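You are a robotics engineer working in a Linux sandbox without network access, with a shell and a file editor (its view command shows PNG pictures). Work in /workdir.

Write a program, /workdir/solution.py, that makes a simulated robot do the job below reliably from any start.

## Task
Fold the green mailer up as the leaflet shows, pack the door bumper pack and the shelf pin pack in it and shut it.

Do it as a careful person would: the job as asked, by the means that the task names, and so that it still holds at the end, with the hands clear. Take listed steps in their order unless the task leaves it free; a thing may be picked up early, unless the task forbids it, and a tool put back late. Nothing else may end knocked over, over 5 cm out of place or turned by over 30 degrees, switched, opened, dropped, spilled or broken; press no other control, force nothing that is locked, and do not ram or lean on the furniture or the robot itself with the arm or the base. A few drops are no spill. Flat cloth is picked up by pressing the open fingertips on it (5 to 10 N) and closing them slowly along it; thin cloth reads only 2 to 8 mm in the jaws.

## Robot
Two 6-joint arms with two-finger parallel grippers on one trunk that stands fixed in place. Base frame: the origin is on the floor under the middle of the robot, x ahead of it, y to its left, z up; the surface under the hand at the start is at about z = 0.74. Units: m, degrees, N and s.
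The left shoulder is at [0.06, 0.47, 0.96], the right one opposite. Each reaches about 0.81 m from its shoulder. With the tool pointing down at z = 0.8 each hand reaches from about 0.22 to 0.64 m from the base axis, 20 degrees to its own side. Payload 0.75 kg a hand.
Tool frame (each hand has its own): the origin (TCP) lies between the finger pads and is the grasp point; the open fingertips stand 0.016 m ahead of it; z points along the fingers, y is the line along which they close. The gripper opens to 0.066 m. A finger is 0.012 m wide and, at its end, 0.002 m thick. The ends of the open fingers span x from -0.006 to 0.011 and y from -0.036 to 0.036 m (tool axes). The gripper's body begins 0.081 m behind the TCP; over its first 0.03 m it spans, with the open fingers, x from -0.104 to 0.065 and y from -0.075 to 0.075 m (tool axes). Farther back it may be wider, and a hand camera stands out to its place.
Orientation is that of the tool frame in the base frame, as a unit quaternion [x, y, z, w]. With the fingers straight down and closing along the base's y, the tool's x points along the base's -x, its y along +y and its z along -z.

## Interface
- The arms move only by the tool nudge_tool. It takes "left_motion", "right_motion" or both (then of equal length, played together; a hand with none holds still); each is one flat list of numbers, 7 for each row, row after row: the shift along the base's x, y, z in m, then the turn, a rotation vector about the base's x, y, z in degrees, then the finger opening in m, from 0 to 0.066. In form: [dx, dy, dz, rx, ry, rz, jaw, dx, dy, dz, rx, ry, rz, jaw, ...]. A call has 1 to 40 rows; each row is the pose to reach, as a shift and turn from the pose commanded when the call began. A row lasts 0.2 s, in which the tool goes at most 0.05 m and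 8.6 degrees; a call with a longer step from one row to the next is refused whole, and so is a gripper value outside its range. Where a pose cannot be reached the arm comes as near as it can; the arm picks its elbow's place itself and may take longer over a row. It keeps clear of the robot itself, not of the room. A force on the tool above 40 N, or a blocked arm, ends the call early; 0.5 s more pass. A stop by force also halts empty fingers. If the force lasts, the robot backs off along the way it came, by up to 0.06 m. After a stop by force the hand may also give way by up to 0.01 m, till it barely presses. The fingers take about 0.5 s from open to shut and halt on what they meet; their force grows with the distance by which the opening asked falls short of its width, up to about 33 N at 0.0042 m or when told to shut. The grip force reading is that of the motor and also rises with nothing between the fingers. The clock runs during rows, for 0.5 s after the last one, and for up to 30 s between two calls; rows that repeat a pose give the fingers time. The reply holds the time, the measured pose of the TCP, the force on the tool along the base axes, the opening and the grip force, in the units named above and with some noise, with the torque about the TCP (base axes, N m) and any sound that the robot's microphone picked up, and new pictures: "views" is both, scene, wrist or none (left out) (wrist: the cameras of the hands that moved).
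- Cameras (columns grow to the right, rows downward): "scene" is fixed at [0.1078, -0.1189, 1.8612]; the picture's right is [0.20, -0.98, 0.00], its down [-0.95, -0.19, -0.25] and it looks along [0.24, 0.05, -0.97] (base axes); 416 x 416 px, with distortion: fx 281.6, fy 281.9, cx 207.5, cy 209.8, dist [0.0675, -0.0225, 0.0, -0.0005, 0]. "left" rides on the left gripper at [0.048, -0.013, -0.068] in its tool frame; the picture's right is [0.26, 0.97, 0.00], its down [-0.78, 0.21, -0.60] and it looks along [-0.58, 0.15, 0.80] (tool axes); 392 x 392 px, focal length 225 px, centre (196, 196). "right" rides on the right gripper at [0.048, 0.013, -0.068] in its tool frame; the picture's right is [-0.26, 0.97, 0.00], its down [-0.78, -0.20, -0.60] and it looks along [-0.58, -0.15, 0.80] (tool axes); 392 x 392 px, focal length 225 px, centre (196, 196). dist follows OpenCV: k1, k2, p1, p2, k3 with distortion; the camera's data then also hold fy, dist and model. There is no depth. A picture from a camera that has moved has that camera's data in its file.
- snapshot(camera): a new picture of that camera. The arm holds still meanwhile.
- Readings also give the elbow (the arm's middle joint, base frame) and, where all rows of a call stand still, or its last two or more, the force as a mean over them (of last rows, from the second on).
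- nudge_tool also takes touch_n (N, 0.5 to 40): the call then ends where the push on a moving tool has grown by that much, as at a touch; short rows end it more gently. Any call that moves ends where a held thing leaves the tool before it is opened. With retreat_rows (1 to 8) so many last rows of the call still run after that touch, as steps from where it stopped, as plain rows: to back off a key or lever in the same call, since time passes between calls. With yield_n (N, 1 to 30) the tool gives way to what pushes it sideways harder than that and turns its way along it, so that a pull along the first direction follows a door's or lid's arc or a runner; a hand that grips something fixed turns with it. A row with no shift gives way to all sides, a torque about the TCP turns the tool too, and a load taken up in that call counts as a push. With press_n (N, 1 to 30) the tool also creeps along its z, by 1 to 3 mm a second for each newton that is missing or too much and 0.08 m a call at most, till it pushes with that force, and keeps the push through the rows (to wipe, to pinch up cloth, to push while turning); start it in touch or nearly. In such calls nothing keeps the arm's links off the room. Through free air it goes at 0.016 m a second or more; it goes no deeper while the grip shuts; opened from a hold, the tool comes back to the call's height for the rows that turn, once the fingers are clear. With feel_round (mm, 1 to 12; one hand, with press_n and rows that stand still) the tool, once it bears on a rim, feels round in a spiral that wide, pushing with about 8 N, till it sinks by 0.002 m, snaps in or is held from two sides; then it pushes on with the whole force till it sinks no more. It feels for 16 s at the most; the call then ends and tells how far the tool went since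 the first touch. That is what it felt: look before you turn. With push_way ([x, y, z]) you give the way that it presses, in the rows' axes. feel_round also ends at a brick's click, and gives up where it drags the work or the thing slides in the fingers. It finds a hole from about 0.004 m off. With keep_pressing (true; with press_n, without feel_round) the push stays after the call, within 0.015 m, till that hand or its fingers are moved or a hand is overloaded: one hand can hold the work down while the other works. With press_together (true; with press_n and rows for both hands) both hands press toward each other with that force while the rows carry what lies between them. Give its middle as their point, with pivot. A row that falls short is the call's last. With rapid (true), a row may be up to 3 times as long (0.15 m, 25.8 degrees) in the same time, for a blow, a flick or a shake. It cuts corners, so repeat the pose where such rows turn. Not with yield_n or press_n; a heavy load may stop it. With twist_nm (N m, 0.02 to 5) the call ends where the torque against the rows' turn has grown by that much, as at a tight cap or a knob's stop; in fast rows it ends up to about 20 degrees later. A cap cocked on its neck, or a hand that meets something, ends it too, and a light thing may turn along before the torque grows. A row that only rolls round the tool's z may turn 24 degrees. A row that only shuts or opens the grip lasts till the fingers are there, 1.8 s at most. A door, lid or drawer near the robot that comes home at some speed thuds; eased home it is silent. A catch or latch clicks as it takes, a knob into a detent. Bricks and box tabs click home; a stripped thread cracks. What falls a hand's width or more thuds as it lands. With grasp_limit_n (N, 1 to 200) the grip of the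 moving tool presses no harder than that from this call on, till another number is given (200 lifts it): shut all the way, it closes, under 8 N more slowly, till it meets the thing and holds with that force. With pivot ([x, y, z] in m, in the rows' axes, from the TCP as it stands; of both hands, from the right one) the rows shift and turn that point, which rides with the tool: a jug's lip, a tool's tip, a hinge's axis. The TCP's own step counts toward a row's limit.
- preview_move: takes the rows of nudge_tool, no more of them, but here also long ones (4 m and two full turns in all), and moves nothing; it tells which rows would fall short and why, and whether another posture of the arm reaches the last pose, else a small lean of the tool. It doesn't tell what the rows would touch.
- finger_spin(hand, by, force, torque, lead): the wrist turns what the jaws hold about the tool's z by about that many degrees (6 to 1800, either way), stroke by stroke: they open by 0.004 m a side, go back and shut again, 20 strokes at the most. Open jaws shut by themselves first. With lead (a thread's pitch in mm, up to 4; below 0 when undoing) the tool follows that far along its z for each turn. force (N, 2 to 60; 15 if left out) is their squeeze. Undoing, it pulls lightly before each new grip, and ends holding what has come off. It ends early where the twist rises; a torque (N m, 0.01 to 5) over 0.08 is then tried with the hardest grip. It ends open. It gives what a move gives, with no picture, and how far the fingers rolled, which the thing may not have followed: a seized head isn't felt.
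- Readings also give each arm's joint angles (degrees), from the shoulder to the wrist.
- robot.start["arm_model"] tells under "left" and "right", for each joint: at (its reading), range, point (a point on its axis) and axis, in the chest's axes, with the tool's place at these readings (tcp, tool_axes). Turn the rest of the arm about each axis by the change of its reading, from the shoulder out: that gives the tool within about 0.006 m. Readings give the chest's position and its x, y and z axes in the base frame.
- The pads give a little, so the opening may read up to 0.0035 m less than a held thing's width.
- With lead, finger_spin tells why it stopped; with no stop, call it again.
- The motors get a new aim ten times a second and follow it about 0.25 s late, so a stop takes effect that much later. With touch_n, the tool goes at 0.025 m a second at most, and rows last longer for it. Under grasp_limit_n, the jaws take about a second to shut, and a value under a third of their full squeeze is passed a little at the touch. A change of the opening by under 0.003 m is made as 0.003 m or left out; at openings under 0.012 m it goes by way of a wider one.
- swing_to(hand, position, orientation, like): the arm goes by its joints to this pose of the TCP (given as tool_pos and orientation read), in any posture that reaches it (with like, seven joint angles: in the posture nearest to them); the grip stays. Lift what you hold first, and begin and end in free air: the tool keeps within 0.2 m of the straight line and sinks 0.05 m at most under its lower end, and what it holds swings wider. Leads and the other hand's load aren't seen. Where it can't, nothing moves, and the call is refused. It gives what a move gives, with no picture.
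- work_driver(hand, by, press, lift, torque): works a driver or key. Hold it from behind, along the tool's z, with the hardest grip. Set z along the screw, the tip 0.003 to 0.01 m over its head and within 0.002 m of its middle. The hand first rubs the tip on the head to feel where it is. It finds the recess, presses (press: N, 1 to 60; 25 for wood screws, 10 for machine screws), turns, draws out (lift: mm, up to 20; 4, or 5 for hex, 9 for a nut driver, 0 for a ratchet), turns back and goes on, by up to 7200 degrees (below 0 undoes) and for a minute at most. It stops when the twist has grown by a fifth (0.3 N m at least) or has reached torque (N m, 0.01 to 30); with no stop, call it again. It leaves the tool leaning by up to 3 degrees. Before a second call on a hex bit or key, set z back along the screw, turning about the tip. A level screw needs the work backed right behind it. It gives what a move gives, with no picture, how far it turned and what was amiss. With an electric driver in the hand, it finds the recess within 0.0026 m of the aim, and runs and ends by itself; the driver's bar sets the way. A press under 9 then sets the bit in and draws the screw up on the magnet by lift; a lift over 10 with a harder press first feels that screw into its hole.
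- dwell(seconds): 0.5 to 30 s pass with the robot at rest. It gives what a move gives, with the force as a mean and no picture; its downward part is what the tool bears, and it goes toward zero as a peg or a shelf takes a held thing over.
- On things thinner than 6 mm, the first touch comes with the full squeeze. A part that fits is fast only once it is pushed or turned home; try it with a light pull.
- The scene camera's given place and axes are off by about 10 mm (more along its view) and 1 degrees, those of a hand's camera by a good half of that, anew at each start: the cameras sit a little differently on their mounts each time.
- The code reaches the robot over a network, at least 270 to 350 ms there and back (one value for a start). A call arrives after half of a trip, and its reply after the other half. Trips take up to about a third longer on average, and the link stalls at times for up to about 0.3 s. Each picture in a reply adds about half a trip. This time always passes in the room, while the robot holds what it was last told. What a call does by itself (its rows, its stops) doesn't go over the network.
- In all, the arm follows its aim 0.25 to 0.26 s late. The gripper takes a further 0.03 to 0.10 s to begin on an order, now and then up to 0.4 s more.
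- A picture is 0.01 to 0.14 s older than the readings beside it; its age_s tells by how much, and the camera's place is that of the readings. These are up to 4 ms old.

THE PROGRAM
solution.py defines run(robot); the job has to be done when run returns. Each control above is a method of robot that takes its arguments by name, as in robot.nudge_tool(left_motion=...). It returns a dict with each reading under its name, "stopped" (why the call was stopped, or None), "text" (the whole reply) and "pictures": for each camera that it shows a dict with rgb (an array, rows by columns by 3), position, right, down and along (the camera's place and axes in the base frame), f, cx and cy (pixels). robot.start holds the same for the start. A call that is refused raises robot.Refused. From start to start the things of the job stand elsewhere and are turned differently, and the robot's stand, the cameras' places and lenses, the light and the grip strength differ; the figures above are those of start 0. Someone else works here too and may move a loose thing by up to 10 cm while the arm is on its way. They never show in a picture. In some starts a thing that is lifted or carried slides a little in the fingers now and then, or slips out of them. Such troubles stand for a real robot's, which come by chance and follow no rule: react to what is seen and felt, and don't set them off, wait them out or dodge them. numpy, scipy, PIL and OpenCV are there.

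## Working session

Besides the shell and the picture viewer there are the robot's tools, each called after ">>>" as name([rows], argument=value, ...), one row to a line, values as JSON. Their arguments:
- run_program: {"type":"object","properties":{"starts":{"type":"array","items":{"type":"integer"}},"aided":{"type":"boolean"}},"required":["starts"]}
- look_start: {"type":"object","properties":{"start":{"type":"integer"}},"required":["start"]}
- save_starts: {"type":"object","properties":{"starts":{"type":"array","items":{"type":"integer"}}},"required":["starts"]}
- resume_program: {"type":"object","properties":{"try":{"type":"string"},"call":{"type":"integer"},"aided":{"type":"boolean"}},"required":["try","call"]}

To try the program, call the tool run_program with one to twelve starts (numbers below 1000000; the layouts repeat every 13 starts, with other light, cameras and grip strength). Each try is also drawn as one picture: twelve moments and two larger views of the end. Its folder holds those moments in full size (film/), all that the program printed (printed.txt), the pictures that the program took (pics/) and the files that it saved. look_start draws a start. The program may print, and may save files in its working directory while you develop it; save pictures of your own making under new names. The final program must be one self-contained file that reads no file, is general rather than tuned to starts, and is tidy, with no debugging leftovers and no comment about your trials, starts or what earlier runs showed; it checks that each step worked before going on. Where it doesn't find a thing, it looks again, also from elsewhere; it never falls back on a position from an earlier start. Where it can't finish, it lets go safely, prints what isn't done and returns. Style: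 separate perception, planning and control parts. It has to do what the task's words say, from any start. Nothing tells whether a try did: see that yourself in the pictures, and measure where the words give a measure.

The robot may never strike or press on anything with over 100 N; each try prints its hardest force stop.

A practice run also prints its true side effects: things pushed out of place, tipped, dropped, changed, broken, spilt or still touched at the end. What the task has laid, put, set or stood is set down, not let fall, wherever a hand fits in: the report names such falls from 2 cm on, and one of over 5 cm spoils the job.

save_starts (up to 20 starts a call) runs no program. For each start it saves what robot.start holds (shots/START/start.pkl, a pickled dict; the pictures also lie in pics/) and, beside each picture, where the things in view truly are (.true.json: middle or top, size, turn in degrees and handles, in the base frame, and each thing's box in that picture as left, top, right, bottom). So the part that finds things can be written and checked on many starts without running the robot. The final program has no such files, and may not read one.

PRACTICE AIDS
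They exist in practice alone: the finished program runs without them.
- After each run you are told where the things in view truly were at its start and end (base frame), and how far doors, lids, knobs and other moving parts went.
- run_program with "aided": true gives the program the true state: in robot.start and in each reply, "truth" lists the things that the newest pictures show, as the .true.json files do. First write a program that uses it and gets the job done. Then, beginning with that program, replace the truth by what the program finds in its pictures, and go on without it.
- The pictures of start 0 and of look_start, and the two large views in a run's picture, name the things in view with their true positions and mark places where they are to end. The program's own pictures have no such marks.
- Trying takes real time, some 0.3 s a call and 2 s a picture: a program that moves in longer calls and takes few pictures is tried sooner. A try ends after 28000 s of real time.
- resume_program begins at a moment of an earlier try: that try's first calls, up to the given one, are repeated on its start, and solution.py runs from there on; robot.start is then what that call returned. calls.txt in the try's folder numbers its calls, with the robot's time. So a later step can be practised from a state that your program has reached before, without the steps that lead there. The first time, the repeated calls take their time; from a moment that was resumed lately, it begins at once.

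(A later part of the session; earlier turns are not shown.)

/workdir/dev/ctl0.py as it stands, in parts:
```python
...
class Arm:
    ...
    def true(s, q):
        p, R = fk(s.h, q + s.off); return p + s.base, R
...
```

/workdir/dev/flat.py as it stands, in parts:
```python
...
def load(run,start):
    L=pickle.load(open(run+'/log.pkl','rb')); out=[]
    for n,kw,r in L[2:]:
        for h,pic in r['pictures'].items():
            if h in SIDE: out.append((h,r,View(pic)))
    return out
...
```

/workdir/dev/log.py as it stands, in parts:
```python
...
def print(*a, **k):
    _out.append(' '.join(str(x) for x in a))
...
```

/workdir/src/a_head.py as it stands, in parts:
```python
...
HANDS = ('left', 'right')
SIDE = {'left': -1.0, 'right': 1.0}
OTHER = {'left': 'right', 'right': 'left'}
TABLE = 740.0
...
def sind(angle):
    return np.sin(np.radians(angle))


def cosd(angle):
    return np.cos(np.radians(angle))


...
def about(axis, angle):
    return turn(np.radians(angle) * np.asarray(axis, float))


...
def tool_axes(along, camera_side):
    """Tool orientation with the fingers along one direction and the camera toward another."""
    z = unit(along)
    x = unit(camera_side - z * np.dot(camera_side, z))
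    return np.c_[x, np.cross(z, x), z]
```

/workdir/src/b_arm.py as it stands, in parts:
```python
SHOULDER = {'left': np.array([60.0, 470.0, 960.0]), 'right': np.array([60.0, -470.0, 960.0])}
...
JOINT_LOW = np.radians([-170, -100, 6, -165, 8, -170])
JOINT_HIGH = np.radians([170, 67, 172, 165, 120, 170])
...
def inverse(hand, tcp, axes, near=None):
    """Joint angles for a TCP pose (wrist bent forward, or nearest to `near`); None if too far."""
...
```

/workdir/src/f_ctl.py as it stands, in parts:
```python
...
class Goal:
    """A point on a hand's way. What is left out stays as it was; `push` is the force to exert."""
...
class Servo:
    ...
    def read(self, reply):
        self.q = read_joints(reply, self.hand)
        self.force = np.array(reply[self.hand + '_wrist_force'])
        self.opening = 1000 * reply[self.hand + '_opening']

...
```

```bash
cd /workdir; cat dev/b.sh dev/out.sh dev/x0.py dev/log.py dev/dry.py dev/e11.py dev/e12.py
```

```text
cd /workdir; cat src/[a-f]_*.py dev/x0.py $1 dev/log.py > solution.py; python3 dev/dry.py ${2:-4} $3 2>&1 | tail -${4:-6}
cd /workdir; R=$(ls -d runs/* | tail -1); echo $R; cut -c1-${1:-200} $R/out.txt | tr -s ' '
np.set_printoptions(precision=1, suppress=True, linewidth=200)
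def truth(r): return {t['name'].replace('green mailer ', ''): t for t in r.get('truth', [])}
SHORT = lambda n: ''.join(w[0] for w in n.split()) if n != 'lid' else 'lid'
def show(r, tag=''):
    T = truth(r); m = T.get('green mailer')
    print('   T', tag, m and (m['centre'], m['yaw'], m['tilt']), ' '.join('%s=%.0f' % (SHORT(n), t['now']) for n, t in sorted(T.items()) if 'now' in t and abs(t['now']) > 0.6))
def rd(b, h, M=np.eye(3), tag=''):
    s = b[h]; print('%6.1f' % b.reply['time'], tag, h, 'miss', M.T @ s.miss(), 'z %.1f' % (s.now()[0][2] - TABLE), 'F', M.T @ s.force, 'op', s.opening)
def cal4(b):
    b['left'].calibration = Calibration('left', np.array([-0.2, 0, .4, .6, -2.6, -2.0, -6.1, .7, .6, -2.9, 5.1, 2.7, .1, .2, .3]))
    b['right'].calibration = Calibration('right', np.array([.7, 0, .2, -2.5, .5, 2.2, 2.1, 1.9, -1.2, 1.2, .3, .8, .6, .2, .4]))

import pickle as _pk, builtins as _bi, traceback as _tb
class _Spy:
    def __init__(s, robot):
        s._r = robot; s.log = [('start', {}, robot.start)]; s.start = robot.start; s.Refused = robot.Refused
    def __getattr__(s, n):
        f = getattr(s._r, n)
        def g(**kw):
            r = f(**kw); s.log.append((n, kw, r)); return r
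        return g
_run0 = run
_out = []
def print(*a, **k):
    _out.append(' '.join(str(x) for x in a))
def run(robot):
    spy = _Spy(robot)
    try:
        _run0(spy)
    except BaseException:
        _bi.print(_tb.format_exc()[-900:])
    finally:
        _pk.dump(spy.log, open('log.pkl', 'wb'))
        open('out.txt', 'w').write('\n'.join(_out) + '\n')
        if _out: _bi.print(_out[-1][:200])
# dry run: a robot with play that only checks the rows
import sys,pickle,numpy as np
from scipy.spatial.transform import Rotation as Rot
g={}; exec(compile(open('solution.py').read(),'solution.py','exec'),g)
class Fake:
    class Refused(Exception): pass
    dry=True
    def __init__(s,n):
        s.start=pickle.load(open(f'shots/{n}/start.pkl','rb')); s.r=dict(s.start); s.p={};s.R={}; s.n=0; s.q={}
        for h in ('left','right'):
            q=s.q[h]=g['read_joints'](s.start,h); s.p[h],s.R[h]=g['forward'](h,q-g['weight_sag'](h,q))
    def nudge_tool(s,**kw):
        s.r=dict(s.r); s.n+=1; D=np.radians([.17,.72,.43,.25,.2,.2])
        for h in ('left','right'):
            if h+'_motion' in kw:
                m=np.array(kw[h+'_motion']).reshape(-1,7); mm=np.r_[np.zeros((1,7)),m]
                assert np.linalg.norm(np.diff(mm[:,:3],axis=0),axis=1).max()<=.05
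                rr=Rot.from_rotvec(mm[:,3:6],degrees=True); a=np.degrees((rr[1:]*rr[:-1].inv()).magnitude()).max(); assert a<=8.6,a
                for i in range(len(m)):
                    p=s.p[h]+1e3*m[i,:3]; R=rr[i+1].as_matrix()@s.R[h]
                    q=g['inverse'](h,p,R,s.q[h]); q=q+g['weight_sag'](h,q); s.q[h]=np.clip(s.q[h],q-D,q+D)
                s.p[h],s.R[h]=p,R; q=s.q[h]; p,R=g['forward'](h,q)
                s.r[h+'_tool_pos']=list(p/1e3); s.r[h+'_orientation']=list(Rot.from_matrix(R).as_quat()); s.r[h+'_joint angles']=list(np.insert(np.degrees(q),2,0)); s.r[h+'_opening']=m[-1,6]
        s.r['time']+=.2*len(m)+.9; s.r['text']=''
        return s.r
    def snapshot(s,camera): return s.r
    def dwell(s,seconds): return s.r
    def preview_move(s,**k): return s.r
f=Fake(int(sys.argv[1])); g['_run0'](f); print('dry ok',f.n,'calls',round(f.r['time']),'s')
if len(sys.argv)>2: print('\n'.join(g['_out']))
def run(robot):
    b = Hands(robot); cal4(b)
    M = about(Z, -94.4); c = np.array([333.75, 37.93, 740])
    U0, V, _ = M.T
    h = 'left'; o = OTHER[h]; U = U0 * SIDE[h]; W = lambda u, v, w: c + u * U + v * V + w * Z
    RL = tool_axes(-Z + 0.5 * U, -V); tipL = W(-35, 10, 3)
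    b.move({o: [Goal(tipL + 120 * Z - 50 * U, RL, 0)], h: [Goal(W(170, 90, 120), tool_axes(-Z - .3 * U, -V), 66)]}, 30, free=True, by_joints=True)
    for dz in (40, 10): b.move({o: [Goal(tipL + dz * Z)]}, 20, free=True)
    b.move({o: [Goal(tipL), Goal(push=-24 * Z)]}, 4)
    def say(t): print('%.0f' % b.reply['time'], t, 'miss', np.array([U, V, Z]) @ b[h].miss(), 'F', np.array([U, V, Z]) @ b[h].force, ' '.join('%s=%.0f' % (SHORT(n), t['now']) for n, t in sorted(truth(b.reply).items()) if abs(t.get('now', 0)) > 0.6))
    for name, hinge, L, vv in (('back ear', 99.9, 60.4, 92), ('outer wall', 103.2, 130.8, 0)):
        lean = 17
        R = tool_axes(-Z * cosd(lean) - U * sind(lean), -V); out = R[:, 1] * np.sign(R[:, 1] @ U)
        def at(phi, rad, dz=0.0, half=33, off=0):
            d = U * cosd(phi) + Z * sind(phi); n = -U * sind(phi) + Z * cosd(phi)
            return W(hinge, vv, 2.5 * sind(lean) + dz) + d * rad - half * out - off * n
        p = at(0, L + 6)
        b.move({h: [Goal(p + 80 * Z, R, 66)]}, 30, free=True, by_joints=True)
        b.move({h: [Goal(p + 20 * Z, R)]}, 20, free=True)
        b.move({h: [Goal(p + 6 * Z)]}, 5, free=True)
        b.move({h: [Goal(p), Goal(push=-3 * Z), Goal()]}, 2)
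        b.move({h: [Goal(at(0, L - 11)), Goal()]}, 2)
        b.move({h: [Goal(at(a, L - 11), push=0 * Z) for a in np.arange(1, 16) * 4]}, 12, views='wrist'); say('scoop 60')
        b.move({h: [Goal(at(50, L + 10)), Goal(at(15, L + 25))]}, 10, views='wrist'); say('released')
        R = tool_axes(-Z * cosd(30) - U * sind(30), -V)
        for top in (90, 120, 150, 168) if name == 'back ear' else (90, 110):
            b.move({h: [Goal(at(0, 75 if name == 'back ear' else 120, 25, 0), R, 0), Goal(at(0, 70, 10, 0))]}, 15)
            way = [Goal(at(a, 48, 1, 0, 3.5)) for a in np.arange(12, top + 1, 6)]
            b.move({h: way}, 7, views='wrist'); say(top)
            b.move({h: way[-2::-2] + [Goal(at(0, 75, 15, 0))]}, 20, views='wrist'); say('released')
        robot.dwell(seconds=20); b.reply = robot.snapshot(camera=h); b.reply['time'] = 0; say('later')
        b.move({h: [Goal(at(0, 110, 30, 0)), Goal(at(0, 130, 100, 0))]}, 20)
def run(robot):
    b = Hands(robot); cal4(b)
    M = about(Z, -94.6); c = np.array([333.3, 36.8, 740])
    U0, V, _ = M.T
    h = 'left'; U = U0 * SIDE[h]; W = lambda u, v, w: c + u * U + v * V + w * Z
    def say(t): print('%.0f' % b.reply['time'], t, 'F', np.array([U, V, Z]) @ b[h].force, ' '.join('%s=%.1f' % (SHORT(n), t['now']) for n, t in sorted(truth(b.reply).items()) if abs(t.get('now', 0)) > 0.6))
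    def at(phi, rad, dz=0.0, off=0):
        d = U * cosd(phi) + Z * sind(phi); n = -U * sind(phi) + Z * cosd(phi)
        return W(99.9, 92, 0.7 + dz) + d * rad - off * n
    R = tool_axes(-Z * cosd(30) - U * sind(30), -V)
    b.move({h: [Goal(at(0, 90, 25), R, 0)]}, 15, free=True)
    def fold(top, hold):
        b.move({h: [Goal(at(0, 70, 10))]}, 15)
        way = [Goal(at(a, 48, 1, 3.5)) for a in np.arange(12, top + 1, 6)]
        b.move({h: way}, 10, views='wrist'); say('fold %d hold %d' % (top, hold))
        if hold: robot.dwell(seconds=hold)
        b.move({h: way[-2::-2] + [Goal(at(0, 75, 15))]}, 20, views='wrist'); say('released')
    fold(90, 0); fold(90, 0); fold(90, 5); fold(90, 25); fold(90, 0)
    b.move({h: [Goal(at(0, 80, 80)), Goal(at(90, 80), tool_axes(-Z - .1 * U, -V)), Goal(at(95, 48))]}, 20)
    for low in (25, 0):
        way = [Goal(at(a, 48, 1, -3)) for a in np.arange(75, low - 1, -5)]
        b.move({h: way}, 10, views='wrist'); say('back %d' % low)
        b.move({h: way[::-2] + [Goal(at(95, 48))]}, 20, views='wrist'); say('released')
    b.move({h: [Goal(at(90, 80)), Goal(at(0, 80, 80), R), Goal(at(0, 80, 20))]}, 20)
    fold(90, 0); fold(120, 0)
```

```bash
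cd /workdir; cat dev/flat.py; cat dev/mont.py; ls start0 start0/pics pics; cat shots/4/pics/*scene*.true.json | head -c 5000
```

```text
exec(open('dev/lib0.py').read()); exec(open('dev/kin.py').read())
from scipy.ndimage import map_coordinates
HALF=np.array([(0,-116.6),(5,-118),(8.7,-121.6),(10,-126.6),(101,-126.6),(101,-124.9),(135,-122.6),(160.3,-109),(160.3,-71),(157.5,-67.9),(103.2,-67.9),(103.2,-65.3),(167.8,-65.3),(167.8,-61.2),(234,-58),(234,-46),(237.3,-44),(237.3,-22),(234,-20),(234,20),(237.3,22),(237.3,44),(234,46),(234,58),(167.8,61.2),(167.8,65.3),(103.2,65.3),(103.2,67.9),(157.5,67.9),(160.3,71),(160.3,109),(135,122.6),(101,124.9),(101,127.5),(93,127.5),(93,130),(103,132),(110,136),(120,144.5),(130,156.5),(146.3,181),(146.3,225.5),(93,244.3),(93,251.9),(87,251.9),(87,288),(85.5,295.5),(81,302),(74.5,306.3),(67,307.7),(0,307.7)],float)
def samples(half,step=3.0):
    P=[];N=[]
    for a,b in zip(half[:-1],half[1:]):
        l=np.linalg.norm(b-a)
        if l<8 or (a[0]>237) or (abs(a[1]-b[1])<.1 and 63<abs(a[1])<68 and max(a[0],b[0])<171): continue
        t=(b-a)/l
        for s in np.arange(3,l-2,step): P.append(a+t*s);N.append([t[1],-t[0]])
    P=np.array(P);N=np.array(N)
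    return np.r_[P,P*[-1,1]],np.r_[N,N*[-1,1]]
class View:
    def __init__(s,pic):
        s.rgb=pic['rgb']; im=s.rgb.astype('f4')
        s.g=im[...,1]-im[...,0]; s.lum=im.max(2)
        s.C=np.array(pic['position'])*1e3; s.R=np.c_[pic['right'],pic['down'],pic['along']]
        u,_,vt=np.linalg.svd(s.R); s.R=u@vt
        s.f=pic['f']; s.c=np.array([pic['cx'],pic['cy']])-.5
    def proj(s,P,C,R):
        X=(P-C)@R; return X[...,:2]/np.maximum(X[...,2:],1)*s.f+s.c
def smp(img,xy): return map_coordinates(img,[xy[...,1],xy[...,0]],order=1,mode='nearest')
def fit(v,P3,N3,C,R,radii=(25,15,8,4,3,3)):
    for rad in radii:
        x=v.proj(P3,C,R); t=v.proj(P3+np.cross(N3,[0,0,1]),C,R)-x; n=np.c_[-t[:,1],t[:,0]]; n/=np.linalg.norm(n,axis=1)[:,None]
        n*=np.sign(((v.proj(P3+N3,C,R)-x)*n).sum(1))[:,None]
        ok=((x>rad*.3+3)&(x<388-rad*.3)).all(1)
        s=np.arange(-rad-2,rad+2.1,.5); pts=x[:,None]+s[None,:,None]*n[:,None]
        g=smp(v.g,pts); lum=smp(v.lum,pts)
        d=g[:,:-6]-g[:,6:]; k=np.argmax(d*(1-.3*np.abs(s[3:-3])/rad),1); i=np.arange(len(x))
        kk=np.clip(k[:,None]+np.arange(-3,4),0,d.shape[1]-1); w=np.maximum(d[i[:,None],kk]-.5*d[i,k][:,None],0)+1e-9
        off=(w*s[3:-3][kk]).sum(1)/w.sum(1)
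        ko=np.clip(k+3+8,0,len(s)-1)
        ok&=(d[i,k]>20)&(smp(v.lum,x+n*(off+4)[:,None])>95)&(smp(v.g,x+n*(off+4)[:,None])<0)
        tgt=x+n*off[:,None]
        for it in range(3):
            def r(e): return ((v.proj(P3[ok],C+e[:3],Rot.from_rotvec(e[3:]/300).as_matrix()@R)-tgt[ok])*n[ok]).sum(1)
            r0=r(np.zeros(6)); J=np.array([(r(e*.01)-r0)/.01 for e in np.eye(6)]).T
            w=1/(1+(r0/max(.4,rad/5))**2)
            H=J.T@(J*w[:,None]); e=-np.linalg.solve(H+np.eye(6)*(.3 if rad>5 else .003),J.T@(w*r0))
            C=C+e[:3]; R=Rot.from_rotvec(e[3:]/300).as_matrix()@R
    return C,R,ok,r0,H,tgt
def load(run,start):
    L=pickle.load(open(run+'/log.pkl','rb')); out=[]
    for n,kw,r in L[2:]:
        for h,pic in r['pictures'].items():
            if h in SIDE: out.append((h,r,View(pic)))
    return out
TP=pickle.load(open('dev/truepose.pkl','rb'))
def world(start,P,z=742.3):
    x,y,a=TP[start%13]; M=rz(a)
    return np.c_[P,np.zeros(len(P))]@M.T+[x,y,z]
if __name__=='__main__':
    P,N=samples(HALF); P3=world(4,P); N3=np.c_[N,0*N[:,0]]@rz(TP[4][2]).T
    s=4; U,V=np.meshgrid(np.arange(-250,250,1/s),np.arange(320,-140,-1/s)); G=world(4,np.c_[U.ravel(),V.ravel()]).reshape(U.shape+(3,))
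    acc=np.zeros(U.shape+(3,),'f4'); ws=np.zeros(U.shape,'f4'); res=[]
    for run in ('runs/008_start4','runs/008_start17'):
        for h,r,v in load(run,4):
            C,R,ok,r0,H,tgt=fit(v,P3,N3,v.C,v.R)
            res.append((run,h,r,v,C,R,ok.sum(),np.median(np.abs(r0)),H))
            if np.median(np.abs(r0))>.8 or ok.sum()<100: continue
            x=v.proj(G,C,R).astype('f4'); o=cv2.remap(v.rgb,x[...,0],x[...,1],cv2.INTER_CUBIC)
            m=cv2.erode(cv2.dilate((v.lum>95).astype('u1'),np.ones((5,5))),np.ones((11,11)),borderValue=0)
            w=cv2.remap(m.astype('f4'),x[...,0],x[...,1],cv2.INTER_LINEAR)*((C[2]-742)/np.linalg.norm(G-C,axis=2)**2*200)**3
            acc+=o*w[...,None]; ws+=w
    print([(a[6],round(a[7],2)) for a in res][::4])
    pickle.dump(res,open('/tmp/res.pkl','wb'))
    o=((acc+acc[:,::-1])/(ws+ws[:,::-1]+1e-9)[...,None])[:,250*s:,::-1].astype('u1').copy(); cv2.imwrite('/tmp/o.png',o)
    for p in HALF: cv2.circle(o,(int(p[0]*s),int((320-p[1])*s)),2,(0,0,255),-1)
    for u in range(0,251,10): cv2.line(o,(u*s,0),(u*s,10 if u%50 else 25),(0,0,255))
    for v in range(-140,321,10): cv2.line(o,(0,(320-v)*s),(10 if v%50 else 25,(320-v)*s),(0,0,255))
    cv2.imwrite('v/o.png',o[:1600])
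import sys,cv2,numpy as np
# mont.py out cols scale files...
out,cols,sc=sys.argv[1],int(sys.argv[2]),float(sys.argv[3])
ims=[]
for f in sys.argv[4:]:
    im=cv2.imread(f)
    if f.endswith('left.png') or f.endswith('right.png'): im=im[::-1,::-1].copy()
    im=cv2.resize(im,None,fx=sc,fy=sc,interpolation=cv2.INTER_CUBIC if sc>1 else cv2.INTER_AREA)
    cv2.putText(im,f.split('/')[-1][:-4],(3,12),0,0.4,(0,0,255),1)
    ims.append(im)
H=max(i.shape[0] for i in ims);W=max(i.shape[1] for i in ims)
ims=[cv2.copyMakeBorder(i,0,H-i.shape[0],0,W-i.shape[1],0) for i in ims]
while len(ims)%cols: ims.append(np.zeros_like(ims[0]))
cv2.imwrite(out,np.vstack([np.hstack(ims[r:r+cols]) for r in range(0,len(ims),cols)]))
pics:

start0:
pics

start0/pics:
000_left.json
000_left.png
000_right.json
000_right.png
000_scene.json
000_scene.png
{"time_s": 0.0, "things": [{"name": "green mailer", "centre": [0.334, 0.038, 0.741], "size": [0.206, 0.128, 0.003], "yaw": -94.0, "tilt": 0, "foot_top_z": [0.74, 0.743], "box": [165, 196, 229, 241]}, {"name": "door bumper pack", "centre": [0.454, -0.21, 0.749], "size": [0.09, 0.05, 0.018], "yaw": 110.0, "tilt": 0, "foot_top_z": [0.74, 0.758], "box": [259, 173, 286, 192]}, {"name": "green mailer inside", "top": [0.338, 0.038, 0.743], "size": [0.162, 0.101], "yaw": -94.0}, {"name": "shelf pin pack", "centre": [0.48, 0.357, 0.749], "size": [0.075, 0.045, 0.018], "yaw": -172.0, "tilt": 0, "foot_top_z": [0.74, 0.758]}, {"name": "green mailer right outer wall", "centre": [0.323, -0.097, 0.741], "moves": "turns", "axis": [-1.0, 0.08, 0.0], "pivot": [0.326, -0.065, 0.741], "now": 0.0, "shut_open": [90.0, 0.0], "box": [226, 208, 248, 243]}, {"name": "green mailer right wall top", "centre": [0.321, -0.131, 0.741], "moves": "turns", "axis": [-1.0, 0.08, 0.0], "pivot":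 [0.321, -0.128, 0.741], "now": 0.0, "shut_open": [90.0, 0.0], "box": [245, 209, 249, 241]}, {"name": "green mailer right back ear", "centre": [0.418, -0.098, 0.741], "handles": [[0.412, -0.12, 0.741]], "moves": "turns", "axis": [-1.0, 0.08, 0.0], "pivot": [0.422, -0.069, 0.741], "now": 0.0, "shut_open": [90.0, 0.0]}, {"name": "green mailer right inner wall", "centre": [0.318, -0.166, 0.741], "handles": [[0.316, -0.189, 0.741]], "moves": "turns", "axis": [-1.0, 0.08, 0.0], "pivot": [0.32, -0.135, 0.741], "now": 0.0, "shut_open": [90.0, 0.0], "box": [247, 209, 267, 243]}, {"name": "green mailer right front ear", "centre": [0.23, -0.083, 0.741], "handles": [[0.232, -0.107, 0.741]], "moves": "turns", "axis": [-1.0, 0.08, 0.0], "pivot": [0.23, -0.054, 0.741], "now": -0.0, "shut_open": [90.0, 0.0], "box": [223, 241, 243, 259]}, {"name": "green mailer back wall", "centre": [0.429, 0.031, 0.741], "moves": "turns", "axis": [-0.08, -1.0, 0.0], "pivot": [0.397, 0.033, 0.741], "now": -0.0, "shut_open": [90.0, 0.0], "box": [170, 179, 226, 200]}, {"name": "green mailer front wall", "centre": [0.239, 0.045, 0.741], "moves": "turns", "axis": [0.08, 1.0, 0.0], "pivot": [0.27, 0.043, 0.741], "now": 0.0, "shut_open": [90.0, 0.0], "box": [163, 234, 226, 259]}, {"name": "green mailer left wall top", "centre": [0.347, 0.207, 0.741], "moves": "turns", "axis": [1.0, -0.08, 0.0], "pivot": [0.346, 0.204, 0.741], "now": 0.0, "shut_open": [90.0, 0.0], "box": [144, 196, 151, 231]}, {"name": "green mailer right lid wing", "centre": [0.515, -0.092, 0.741], "handles": [[0.527, -0.115, 0.741]], "moves": "turns", "axis": [-1.0, 0.08, 0.0], "pivot": [0.514, -0.068, 0.741], "now": 0.0, "shut_open": [90.0, 0.0], "box": [228, 151, 235, 181]}, {"name": "green mailer left inner wall", "centre": [0.349, 0.241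, 0.741], "handles": [[0.351, 0.265, 0.741]], "moves": "turns", "axis": [1.0, -0.08, 0.0], "pivot": [0.347, 0.211, 0.741], "now": 0.0, "shut_open": [90.0, 0.0], "box": [125, 195, 148, 231]}, {"name": "green mailer left outer wall", "centre": [0.344, 0.173, 0.741], "moves": "turns", "axis": [1.0, -0.08, 0.0], "pivot": [0.342, 0.141, 0.741], "now": 0.0, "shut_open": [90.0, 0.0], "box": [146, 194, 169, 234]}, {"name": "green mailer lid", "centre": [0.523, 0.023, 0.741], "moves": "turns", "axis": [-0.08, -1.0, 0.0], "pivot": [0.46, 0.028, 0.741], "now": -0.0, "shut_open": [90.0, 0.0], "box": [174, 144, 231, 184]}]}
```

View /workdir/start0/pics/000_scene.png

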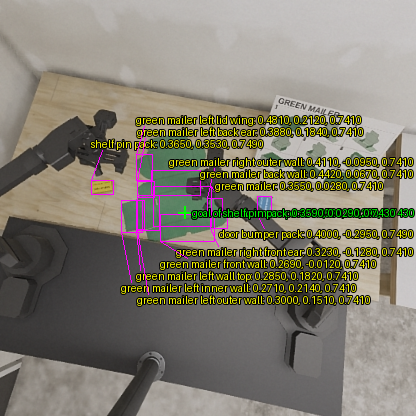

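```bash
cd /workdir; ls v runs/017_start4 runs/017_start4/pics | head -100; cat runs/017_start4/out.txt | cut -c1-200
```

```text
runs/017_start4:
calls.txt
film
film.png
log.pkl
out.txt
pics
printed.txt
solution.py

runs/017_start4/pics:
000_left.json
000_left.png
000_right.json
000_right.png
000_scene.json
000_scene.png
014_left.json
014_left.png
015_left.json
015_left.png
018_left.json
018_left.png
020_left.json
020_left.png
022_left.json
022_left.png
024_left.json
024_left.png
026_left.json
026_left.png
028_left.json
028_left.png
031_left.json
031_left.png
033_left.json
033_left.png
036_left.json
036_left.png
045_left.json
045_left.png
047_left.json
047_left.png
050_left.json
050_left.png
051_left.json
051_left.png
054_left.json
054_left.png
056_left.json
056_left.png
059_left.json
059_left.png

v:
m.png
o.png
p.png
s0.png
scenes.png
28 scoop 60 miss [13.9  5.9  1.4] F [ 7.4 -4.1  5.1] lbe=49
30 released miss [0.1 1.8 0.4] F [0.  0.3 1.8] lbe=21
36 90 miss [ 2.5  0.7 -1. ] F [ 1.2 -3.7  0.1] lbe=84
39 released miss [-1.1  0.  -0.7] F [-0.9  2.9 -2.7] lbe=42
46 120 miss [ 2.8  2.  -1.2] F [ 3.  -2.7  1.5] lbe=114
50 released miss [-0.3  1.8 -1.2] F [-1.6  3.6 -2.7] lbe=58
57 150 miss [-0.   1.9  0.4] F [ 2.1 -3.3  0.8] lbe=145
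61 released miss [ 0.2  0.6 -2.1] F [-1.   4.1 -2. ] lbe=75
70 168 miss [0.3 0.8 3. ] F [ 2.  -3.2  1.7] lbe=161
74 released miss [-0.2  0.7 -0.4] F [-1.6  3.  -2.7] lbe=85
0 later miss [-0.2  0.7 -0.4] F [-1.6  3.  -2.7] lbe=85
114 scoop 60 miss [ 2.1 -0.4 -1.9] F [ 1.8 -2.3  0.4] lbe=85
118 released miss [-0.6 -0.8 -0.8] F [-0.8  0.2  1.6] lbe=85
124 90 miss [ 1.2  0.  -0.9] F [ 1.9 -2.2  1.2] lbe=85
127 released miss [1.  1.1 1.2] F [-0.9  2.  -2.9] lbe=85
134 110 miss [ 1.3 -0.9 -0. ] F [ 1.7 -2.5  0.8] lbe=85
137 released miss [-0.3  1.4  0.9] F [-1.1  3.  -2.9] lbe=85
0 later miss [-0.3  1.4  0.9] F [-1.1  3.  -2.9] lbe=85
```

View /workdir/v/o.png

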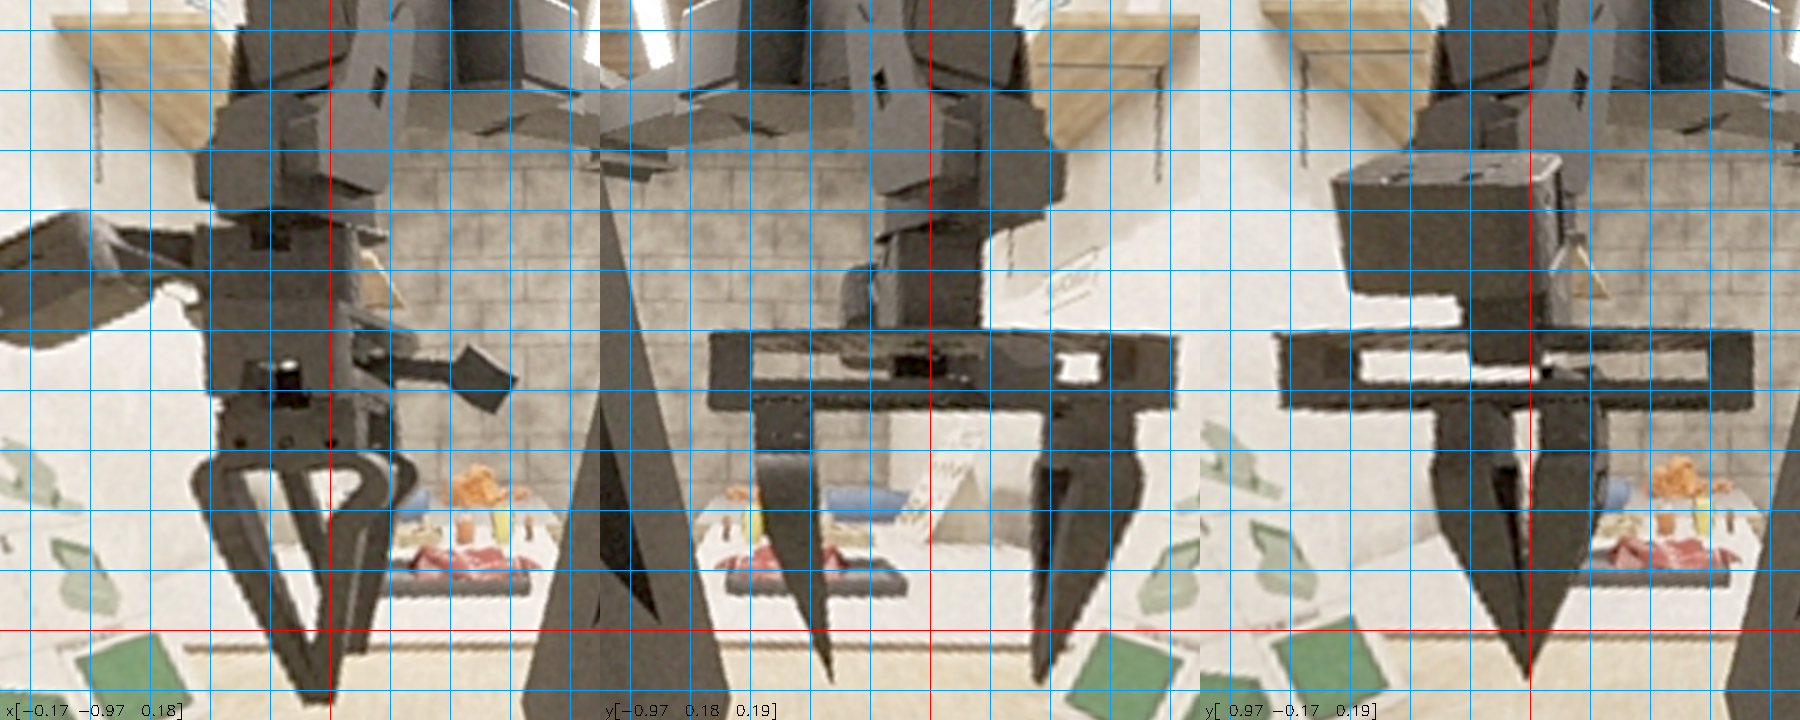

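```bash
cd /workdir
cat > src/c_mailer.py <<'EOF'
CARD = 3.0


class Panel:
    """A panel of the blank: it hangs on `parent` at `crease` mm from the blank's middle, toward `out`.

    Its outline is given as (distance from the crease, place along the crease).
    """

    def __init__(self, parent, out, crease, outline):
        self.parent, self.out, self.crease = parent, out, crease
        self.along = Y if out[0] else X
        self.outline = np.array(outline, float)


def mirrored(half):
    return half + [(out, -along) for out, along in half[::-1]]


def blank():
    panels = {
        'base': Panel(None, Y, 0.0, mirrored([(-64, 103.2), (64, 103.2)])),
        'front': Panel('base', -Y, 64.0, mirrored([(0, 100), (62.6, 100), (62.6, 10), (55.5, 7), (52.6, 0.1)])),
        'back': Panel('base', Y, 64.0, mirrored([(0, 100), (62.8, 100)])),
        'lid': Panel('back', Y, 126.8, mirrored([(0, 92), (125.1, 92)])),
        'tuck': Panel('lid', Y, 251.9, mirrored([(0, 87), (37, 87), (45, 84.7), (53, 77.5), (55.8, 68)]))}
    ear = [(0, 67.9), (57.6, 67.9), (60.4, 71), (60.4, 109), (35.1, 122.6), (0, 124.9)]
    wing = [(0, 130), (11, 132), (18, 136), (28, 144.5), (38, 156.5), (54.3, 181), (54.3, 225.5), (0, 244.6)]
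    for hand in HANDS:
        out = SIDE[hand] * X
        panels.update({
            hand + ' front ear': Panel('front', out, 99.9, [(a, -b) for a, b in ear]),
            hand + ' back ear': Panel('back', out, 99.9, ear),
            hand + ' outer': Panel('base', out, 103.2, mirrored([(0, 65.3), (63.2, 65.3)])),
            hand + ' top': Panel(hand + ' outer', out, 166.4, mirrored([(0, 61.2), (6.7, 61.2)])),
            hand + ' inner': Panel(hand + ' top', out, 173.1, mirrored([(0, 61.2), (60.9, 58)])),
            hand + ' wing': Panel('lid', out, 92.0, wing)})
    return panels


PANELS = blank()
CREASES = tuple(PANELS)[1:]


class Frame:
    """Where a panel is: its crease, the ways out from and along the crease, its inner face's normal."""

    def __init__(self, origin, out, along, normal):
        self.origin, self.out, self.along, self.normal = origin, out, along, normal

    def way(self, out=0.0, along=0.0, normal=0.0):
        return out * self.out + along * self.along + normal * self.normal

    def at(self, out=0.0, along=0.0, normal=0.0):
        return self.origin + self.way(out, along, normal)

    def bent(self, angle):
        """The same frame, folded about its crease by so much more."""
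        return Frame(self.origin, self.way(cosd(angle), 0, sind(angle)), self.along,
                     self.way(-sind(angle), 0, cosd(angle)))


class Mailer:
    """The mailer's place on the table and the angle of each crease (0 is flat)."""

    def __init__(self, x, y, yaw, angles=None):
        self.x, self.y, self.yaw = x, y, yaw
        self.angles = dict.fromkeys(CREASES, 0.0)
        self.angles.update(angles or {})
        self.right, self.back, _ = about(Z, yaw).T

    def __getitem__(self, crease):
        return self.angles[crease]

    def folded(self, angles):
        return Mailer(self.x, self.y, self.yaw, {**self.angles, **angles})

    def placed(self, x, y, yaw):
        return Mailer(x, y, yaw, self.angles)

    def way(self, right=0.0, back=0.0, up=0.0):
        return right * self.right + back * self.back + up * Z

    def at(self, right=0.0, back=0.0, up=0.0):
        """A point given from the middle of the base and the table's top."""
        return np.array([self.x, self.y, TABLE]) + self.way(right, back, up)

    def _pose(self, name):
        """Rotation and shift that take a panel from the flat blank's axes to its place."""
        panel = PANELS[name]
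        if panel.parent is None:
            return np.c_[self.right, self.back, Z], self.at(up=CARD / 2)
        axes, shift = self._pose(panel.parent)
        bent = axes @ about([panel.out[1], -panel.out[0], 0], self.angles[name])
        return bent, shift + (axes - bent) @ panel.out * panel.crease

    def frame(self, name, angle=None):
        """A panel's frame, as it stands or with its own crease at the given angle."""
        panel, (axes, shift) = PANELS[name], self._pose(name)
        frame = Frame(shift + axes @ panel.out * panel.crease, axes @ panel.out, axes @ panel.along, axes[:, 2])
        return frame if angle is None else frame.bent(angle - self.angles[name])

    def corners(self, name):
        frame, outline = self.frame(name), PANELS[name].outline
        return frame.origin + outline[:, :1] * frame.out + outline[:, 1:] * frame.along


EOF
cat > dev/chk.py <<'EOF'
# offline clearance checker and wire-frame drawing
import glob
for f in sorted(glob.glob('/workdir/src/[a-f]_*.py')): exec(compile(open(f).read(), f, 'exec'))
np.set_printoptions(precision=1, suppress=True, linewidth=200)
def _box(x0,x1,y0,y1,z0,z1): return np.array([[x,y,z] for z in (z0,z1) for x,y in ((x0,y0),(x1,y0),(x1,y1),(x0,y1))],float)
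def hand_parts(hand,jaw):
    P={}
    for s,n in ((1,'+'),(-1,'-')):
        j=jaw/2
        def sec(z):
            t=-z/68; return [[x,s*y,z] for x,y in ((-6-26*t,j+4*t),(6+16*t,j+4*t),(6+16*t,j+2+24*t),(-6-26*t,j+2+24*t))]
        P['tip'+n]=np.array(sec(0)+sec(-15)); P['fing'+n]=np.array(sec(-15)+sec(-68)); P['carr'+n]=_box(-25,15,s*(j+4),s*(j+24),-68,-97)
    y=13*SIDE[hand]
    P['rail']=_box(-30,12,-76,76,-97,-121); P['cam']=_box(30,62,y-13,y+13,-86,-111); P['d405']=_box(-104,-30,-21,21,-111,-156); P['body']=_box(-35,28,-32,32,-121,-235)
    return P
def _samp(b,n=7):
    t=np.linspace(0,1,n); a,c,d=[g.ravel()[:,None] for g in np.meshgrid(t,t,t)]
    f=lambda q:(q[0]*(1-a)+q[1]*a)*(1-c)+(q[3]*(1-a)+q[2]*a)*c
    return f(b[:4])*(1-d)+f(b[4:])*d
def cloud(hand,g,jaw=None):
    jaw=g.jaw if g.jaw is not None else jaw or 0
    return {k:_samp(b,11 if k in('rail','body','d405') else 7)@g.axes.T+g.tip for k,b in hand_parts(hand,jaw).items()}
def pdist(m,name,P):
    f=m.frame(name); o=PANELS[name].outline; d=P-f.origin; q=np.c_[d@f.out,d@f.along]; w=d@f.normal
    a=o; b=np.roll(o,-1,0); e=b-a; t=np.clip(((q[:,None]-a)*e).sum(2)/(e*e).sum(1),0,1); ed=np.linalg.norm(q[:,None]-a-t[...,None]*e,axis=2).min(1)
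    with np.errstate(all='ignore'):
        ins=(((a[:,1]>q[:,1:])!=(b[:,1]>q[:,1:]))&(q[:,:1]<a[:,0]+(q[:,1:]-a[:,1])*e[:,0]/e[:,1])).sum(1)%2==1
    return np.hypot(np.where(ins,0,ed),w)-1.5
def clear(m,hand,g,other=None,lim=10,jaw=None,tag='',skip=()):
    C=cloud(hand,g,jaw); out=[]
    for k,P in C.items():
        for n in PANELS:
            if n in skip or (k.startswith('tip') and n=='base'): continue
            d=pdist(m,n,P).min()
            if d<lim and not k.startswith('tip') and not (k.startswith('fing') and d>3): out.append('%s/%s %.0f'%(k,n,d))
        if not k.startswith(('tip','fing')) and P[:,2].min()-740<lim+3: out.append('%s/table %.0f'%(k,P[:,2].min()-740))
        d=np.hypot(np.maximum(P[:,0]-160,0),np.maximum(P[:,2]-830,0)).min()
        if d<26: out.append('%s/PLATE %.0f'%(k,d))
        z=(P[:,1]<-40)&(P[:,0]>520+.5*(P[:,2]-740))
        if z.any(): out.append(k+'/LEAFLET')
    if other is not None:
        from scipy.spatial import cKDTree
        O=cloud(OTHER[hand],other); T=cKDTree(np.vstack(list(O.values()))); d,k=min((T.query(P)[0].min(),k) for k,P in C.items())
        if d<45: out.append('%s/OTHER %.0f'%(k,d))
    q=inverse(hand,g.tip-16*g.axes[:,2],g.axes); reach=np.linalg.norm(g.tip-215.4*g.axes[:,2]-SHOULDER[hand])
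    ok=q is not None and (q>JOINT_LOW).all() and (q<JOINT_HIGH).all()
    print(tag,hand[0],'r%.0f'%reach,'' if ok else 'UNREACHABLE',None if q is None else np.degrees(q).round().astype(int),'; '.join(out))
def draw(items,path='v/d.png',s=.9,cols=2):
    """items: (mailer,{hand:goal}); each gets a view from the front and one from the left side"""
    ims=[]
    for m,hs in items:
        row=[]
        for ax in (np.array([m.right,-Z]),np.array([m.back,-Z]),np.array([m.right,-m.back])):
            W,H=int(480*s),int(330*s); im=np.full((H,W,3),255,'u1'); c=m.at(0,30 if ax[0]@m.back>.5 or ax[1]@Z==0 else 0,140)
            pr=lambda P:np.round((P-c)@ax.T*s+[W/2,H/2]).astype('i4')
            for n in PANELS: cv2.polylines(im,[pr(m.corners(n))],True,(0,150,0),1,cv2.LINE_AA)
            for h,g in hs.items():
                for b in hand_parts(h,g.jaw or 0).values(): cv2.polylines(im,[cv2.convexHull(pr(b@g.axes.T+g.tip))],True,(200,0,0) if h=='left' else (0,0,200),1,cv2.LINE_AA)
            row.append(im)
        ims.append(np.hstack(row))
    cv2.imwrite(path,np.vstack(ims))
EOF
cat > /tmp/t.py <<'EOF'
exec(open('dev/chk.py').read())
m=Mailer(385,80,-80)
def pinch(m,name,out,along,cam=-1):
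    f=m.frame(name); return Goal(f.at(out,along),tool_axes(-f.out,cam*f.along),0)
for name,hold in (('camback',Goal(m.at(-10,-35,3),tool_axes(m.way(-.5,.25,-.83),m.back),0)),('camright',Goal(m.at(-10,-35,3),tool_axes(m.way(-.5,.25,-.83),m.right),0)),('diag',Goal(m.at(-10,-35,3),tool_axes(m.way(-.5,.3,-.83),m.way(1,1.5)),0))):
    clear(m.folded({'back':160,'lid':-65}),'right',hold,tag=name)
hold=Goal(m.at(-10,-35,3),tool_axes(m.way(-.5,.25,-.83),m.back),0)
it=[]
for th,ph,al in ((0,0,45),(20,5,35),(45,5,10),(70,0,-10),(85,-35,-10),(120,-55,0),(160,-65,0)):
    k=m.folded({'back':th,'lid':ph,'left wing':al}); g=pinch(k,'left wing',8,203); clear(k,'left',g,hold,tag=str((th,ph,al)),skip=('left wing',)); it.append((k,{'left':g,'right':hold}))
draw([it[0],it[4],it[6]])
EOF
python3 /tmp/t.py
```

```text
camback r r508  [  60   50   77   22   21 -145] cam/lid -1
camright r r508  [ 60  50  77  22  21 -63] rail/lid -1
diag r r503  [  61   50   79   16   17 -110] cam/lid 7
(0, 0, 45) l r497  [ 13  51  81  62  47 -22] 
(20, 5, 35) l r427  [ 13  41 102 100  42 -75] 
(45, 5, 10) l r411  [   9   45  106  110   72 -113] 
(70, 0, -10) l r432  [   8   48  100   99   89 -129] 
(85, -35, -10) l r438  [   8   52   99  102   91 -111] 
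(120, -55, 0) l r354  [  12   41  120  110   83 -137] 
(160, -65, 0) l r305 UNREACHABLE [  17   43  131  116   87 -180] 
```

View /workdir/v/d.png

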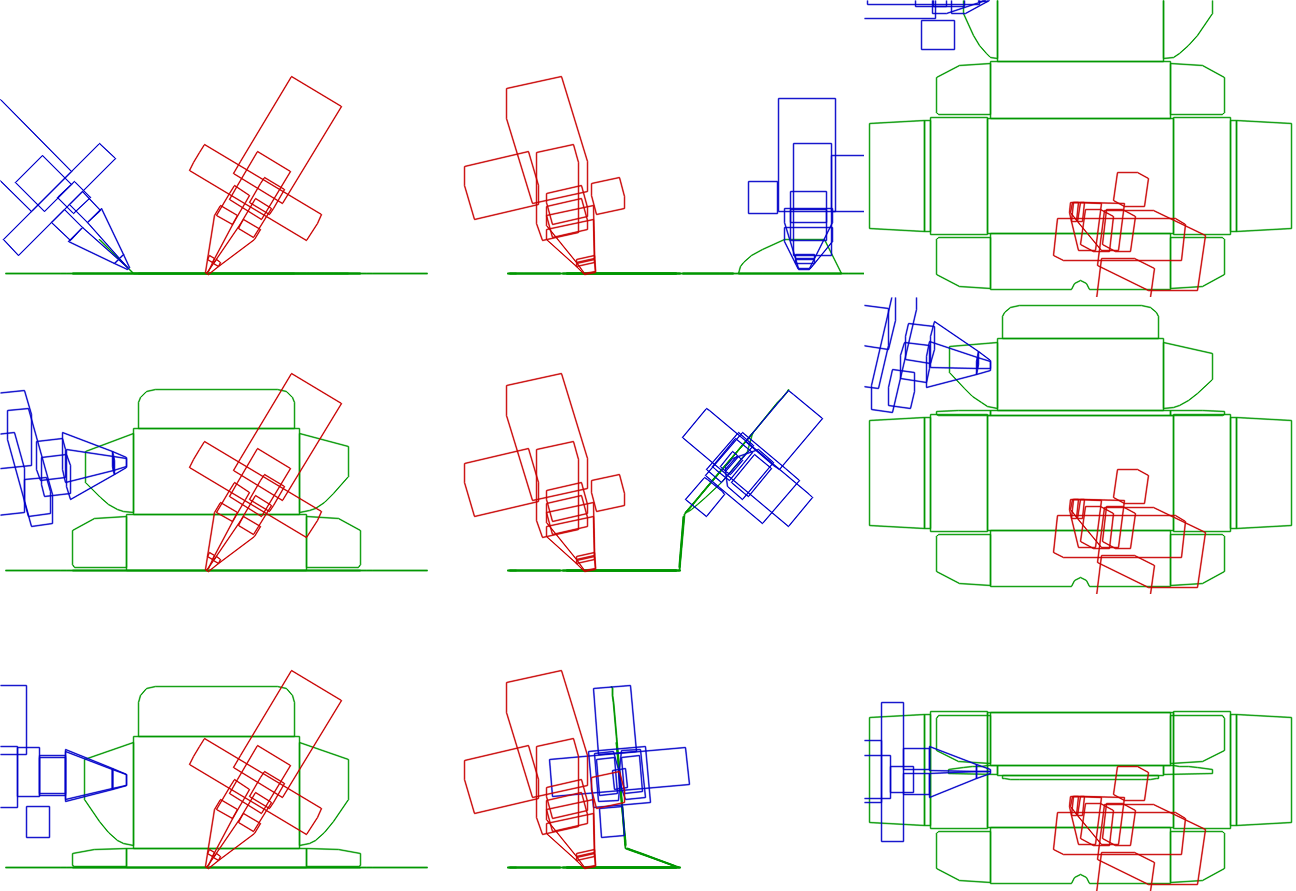

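```bash
cd /workdir; python3 - <<'EOF'
exec(open('dev/chk.py').read())
import pickle
s=pickle.load(open('shots/4/start.pkl','rb')); print([j['range'] for j in s['arm_model']['left']['joints']] if 'joints' in s['arm_model']['left'] else s['arm_model']['left'])
m=Mailer(385,70,-80)
def pinch(m,name,out,along,tilt):
    f=m.frame(name); return Goal(f.at(out,along),tool_axes(f.way(-cosd(tilt),-sind(tilt)),-f.along),0)
hold=Goal(m.at(-10,-35,3),tool_axes(m.way(-.5,.3,-.83),m.way(1,1.5)),0)
for tilt in (15,30):
  for th,ph,al in ((0,0,45),(20,5,35),(45,5,10),(70,0,-10),(85,-35,-10),(120,-55,0),(160,-70,0)):
    k=m.folded({'back':th,'lid':ph,'left wing':al}); g=pinch(k,'left wing',8,200,tilt); clear(k,'left',g,hold,tag=str((tilt,th,ph,al)),skip=('left wing',))
clear(k,'right',hold)
EOF
```

```text
{'at': [39.96, 4.69, 0.0, 88.49, -0.04, 87.74, 39.78], 'range': [[-175.0, 175.0], [-104.0, 70.0], [0.0, 0.0], [2.0, 178.0], [-175.0, 175.0], [-105.0, 126.0], [-175.0, 175.0]], 'point': [[0.06, 0.47, -0.048], [0.06, 0.47, 0.0], [0.06, 0.47, 0.0], [0.1243, 0.4161, 0.2941], [0.2774, 0.2879, 0.283], [0.3539, 0.2238, 0.2775], [0.3527, 0.2249, 0.1728]], 'axis': [[0.0, 0.0, -1.0], [0.6422, 0.7665, 0.0], [0.0, 0.0, 0.0], [0.6422, 0.7665, 0.0], [-0.7654, 0.6412, 0.0554], [0.6422, 0.7665, 0.0007], [0.0118, -0.0108, 0.9999]], 'slides': [False, False, False, False, False, False, False], 'tcp': [0.3516, 0.2259, 0.0778], 'tool_axes': [[-0.9999, 0.0023, 0.011], [0.0024, 0.9999, 0.0108], [-0.011, 0.0108, -0.9999]]}
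(15, 0, 0, 45) l r550  [12 61 61 52 68 -9] 
(15, 20, 5, 35) l r475  [ 12  44  88  71  51 -48] 
(15, 45, 5, 10) l r441  [  9  43  98  91  66 -96] 
(15, 70, 0, -10) l r443  [   9   43   97   87   79 -119] 
(15, 85, -35, -10) l r463  [   9   49   92   88   85 -101] 
(15, 120, -55, 0) l r369  [  13   34  116   98   70 -124] 
(15, 160, -70, 0) l r300  [  19   32  132  114   68 -165] 
(30, 0, 0, 45) l r606 UNREACHABLE [12 85 14 50 98  9] rail/table 2
(30, 20, 5, 35) l r530  [ 12  52  69  54  68 -31] 
(30, 45, 5, 10) l r480  [ 10  43  87  71  67 -78] 
(30, 70, 0, -10) l r461  [  11   39   92   71   73 -106] 
(30, 85, -35, -10) l r493  [ 10  48  82  73  85 -89] 
(30, 120, -55, 0) l r395  [  14   30  110   79   63 -107] 
(30, 160, -70, 0) l r304  [  23   23  131  105   49 -151] 
 r r495  [  60   49   82   19   16 -113] 
```

```bash
cd /workdir; python3 - <<'EOF'
exec(open('dev/chk.py').read())
import json,pickle
TP=pickle.load(open('dev/truepose.pkl','rb'))
w=Mailer(385,70,-80)
for n in range(13):
    T={}
    for f in glob.glob(f'shots/{n}/pics/*.true.json'):
        for t in json.load(open(f))['things']: T[t['name']]=t
    m=Mailer(*TP[n]); s='%2d %s '%(n,np.round(TP[n]))
    for k in ('door bumper pack','shelf pin pack'):
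        if k in T:
            c=np.array(T[k]['centre'])*1e3; d=c-m.at(); e=c-w.at(); s+=' | %s yaw %4.0f own(%4.0f,%4.0f) work(%4.0f,%4.0f) %s'%(c[:2],T[k]['yaw'],d@m.right,d@m.back,e@w.right,e@w.back,T[k]['size'])
    print(s,[k for k in T if 'mailer' not in k and 'pack' not in k])
EOF
python3 dev/mont.py v/m.png 4 0.8 shots/{1,2,3,5,8,9,10,12}/pics/000_scene.png; cat runs/018_start4/printed.txt | head -20; head -5 runs/018_start4/calls.txt | cut -c1-200
```

```text
 0 [355.  28. -66.]  | [ 400. -295.] yaw  178 own( 312, -93) work( 362, -49) [0.09, 0.05, 0.018] | [365. 353.] yaw  111 own(-292, 143) work(-282,  29) [0.075, 0.045, 0.018] []
 1 [ 271.   39. -101.]  | [ 370. -211.] yaw  131 own( 227, 145) work( 274, -64) [0.09, 0.05, 0.018] | [575. 235.] yaw   -8 own(-250, 262) work(-130, 216) [0.075, 0.045, 0.018] []
 2 [391. 169. -59.]  | [ 458. -232.] yaw -157 own( 377,-152) work( 310,  19) [0.09, 0.05, 0.018] | [522. 496.] yaw  164 own(-211, 282) work(-396, 209) [0.075, 0.045, 0.018] []
 3 [320. -81. -81.]  | [ 381. -388.] yaw   30 own( 313,  12) work( 450, -83) [0.09, 0.05, 0.018] | [485. 216.] yaw  -20 own(-267, 210) work(-126, 124) [0.075, 0.045, 0.018] []
 4 [334.  38. -94.]  | [ 454. -210.] yaw  110 own( 238, 139) work( 288,  19) [0.09, 0.05, 0.018] | [480. 357.] yaw -172 own(-329, 121) work(-266, 143) [0.075, 0.045, 0.018] []
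 5 [369. 166. -81.]  | [ 478. -191.] yaw    8 own( 370,  51) work( 273,  46) [0.09, 0.05, 0.018] | [604. 399.] yaw  -91 own(-193, 269) work(-286, 273) [0.075, 0.045, 0.018] []
 6 [ 291.  -11. -106.]  | [ 417. -334.] yaw   32 own( 277, 208) work( 403, -39) [0.09, 0.05, 0.018] | [580. 253.] yaw  -43 own(-332, 207) work(-146, 224) [0.075, 0.045, 0.018] []
 7 [292.  19. -62.]  | [ 235. -256.] yaw  -99 own( 217,-178) work( 295,-204) [0.09, 0.05, 0.018] | [267. 354.] yaw  -77 own(-308, 134) work(-300, -67) [0.075, 0.045, 0.018] []
 8 [ 278.  -66. -101.]  | [ 350. -409.] yaw  -67 own( 322, 139) work( 466,-118) [0.09, 0.05, 0.018] | [407. 286.] yaw   27 own(-371,  57) work(-209,  59) [0.075, 0.045, 0.018] []
 9 [ 320.    9. -112.]  | [ 571. -246.] yaw  -29 own( 142, 328) work( 343, 128) [0.09, 0.05, 0.018] | [293. 286.] yaw   86 own(-246,-129) work(-229, -53) [0.075, 0.045, 0.018] []
10 [ 310.   55. -121.]  | [ 472. -249.] yaw  162 own( 178, 295) work( 329,  30) [0.09, 0.05, 0.018] | [410. 408.] yaw    9 own(-354, -94) work(-329,  83) [0.075, 0.045, 0.018] []
11 [310.  31. -73.]  | [ 371. -308.] yaw   -1 own( 342, -43) work( 370, -79) [0.09, 0.05, 0.018] | [350. 303.] yaw  130 own(-248, 120) work(-236,   6) [0.075, 0.045, 0.018] []
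12 [407.  -4. -32.]  | [ 409. -289.] yaw  160 own( 152,-242) work( 358, -39) [0.09, 0.05, 0.018] | [522. 384.] yaw  -52 own(-107, 390) work(-285, 189) [0.075, 0.045, 0.018] []
141 released F [-0.3  3.2 -2. ] lbe=57.2
1 6.1 s nudge_tool
2 8.4 s nudge_tool
3 10.0 s nudge_tool
4 12.8 s nudge_tool
5 14.8 s nudge_tool
```

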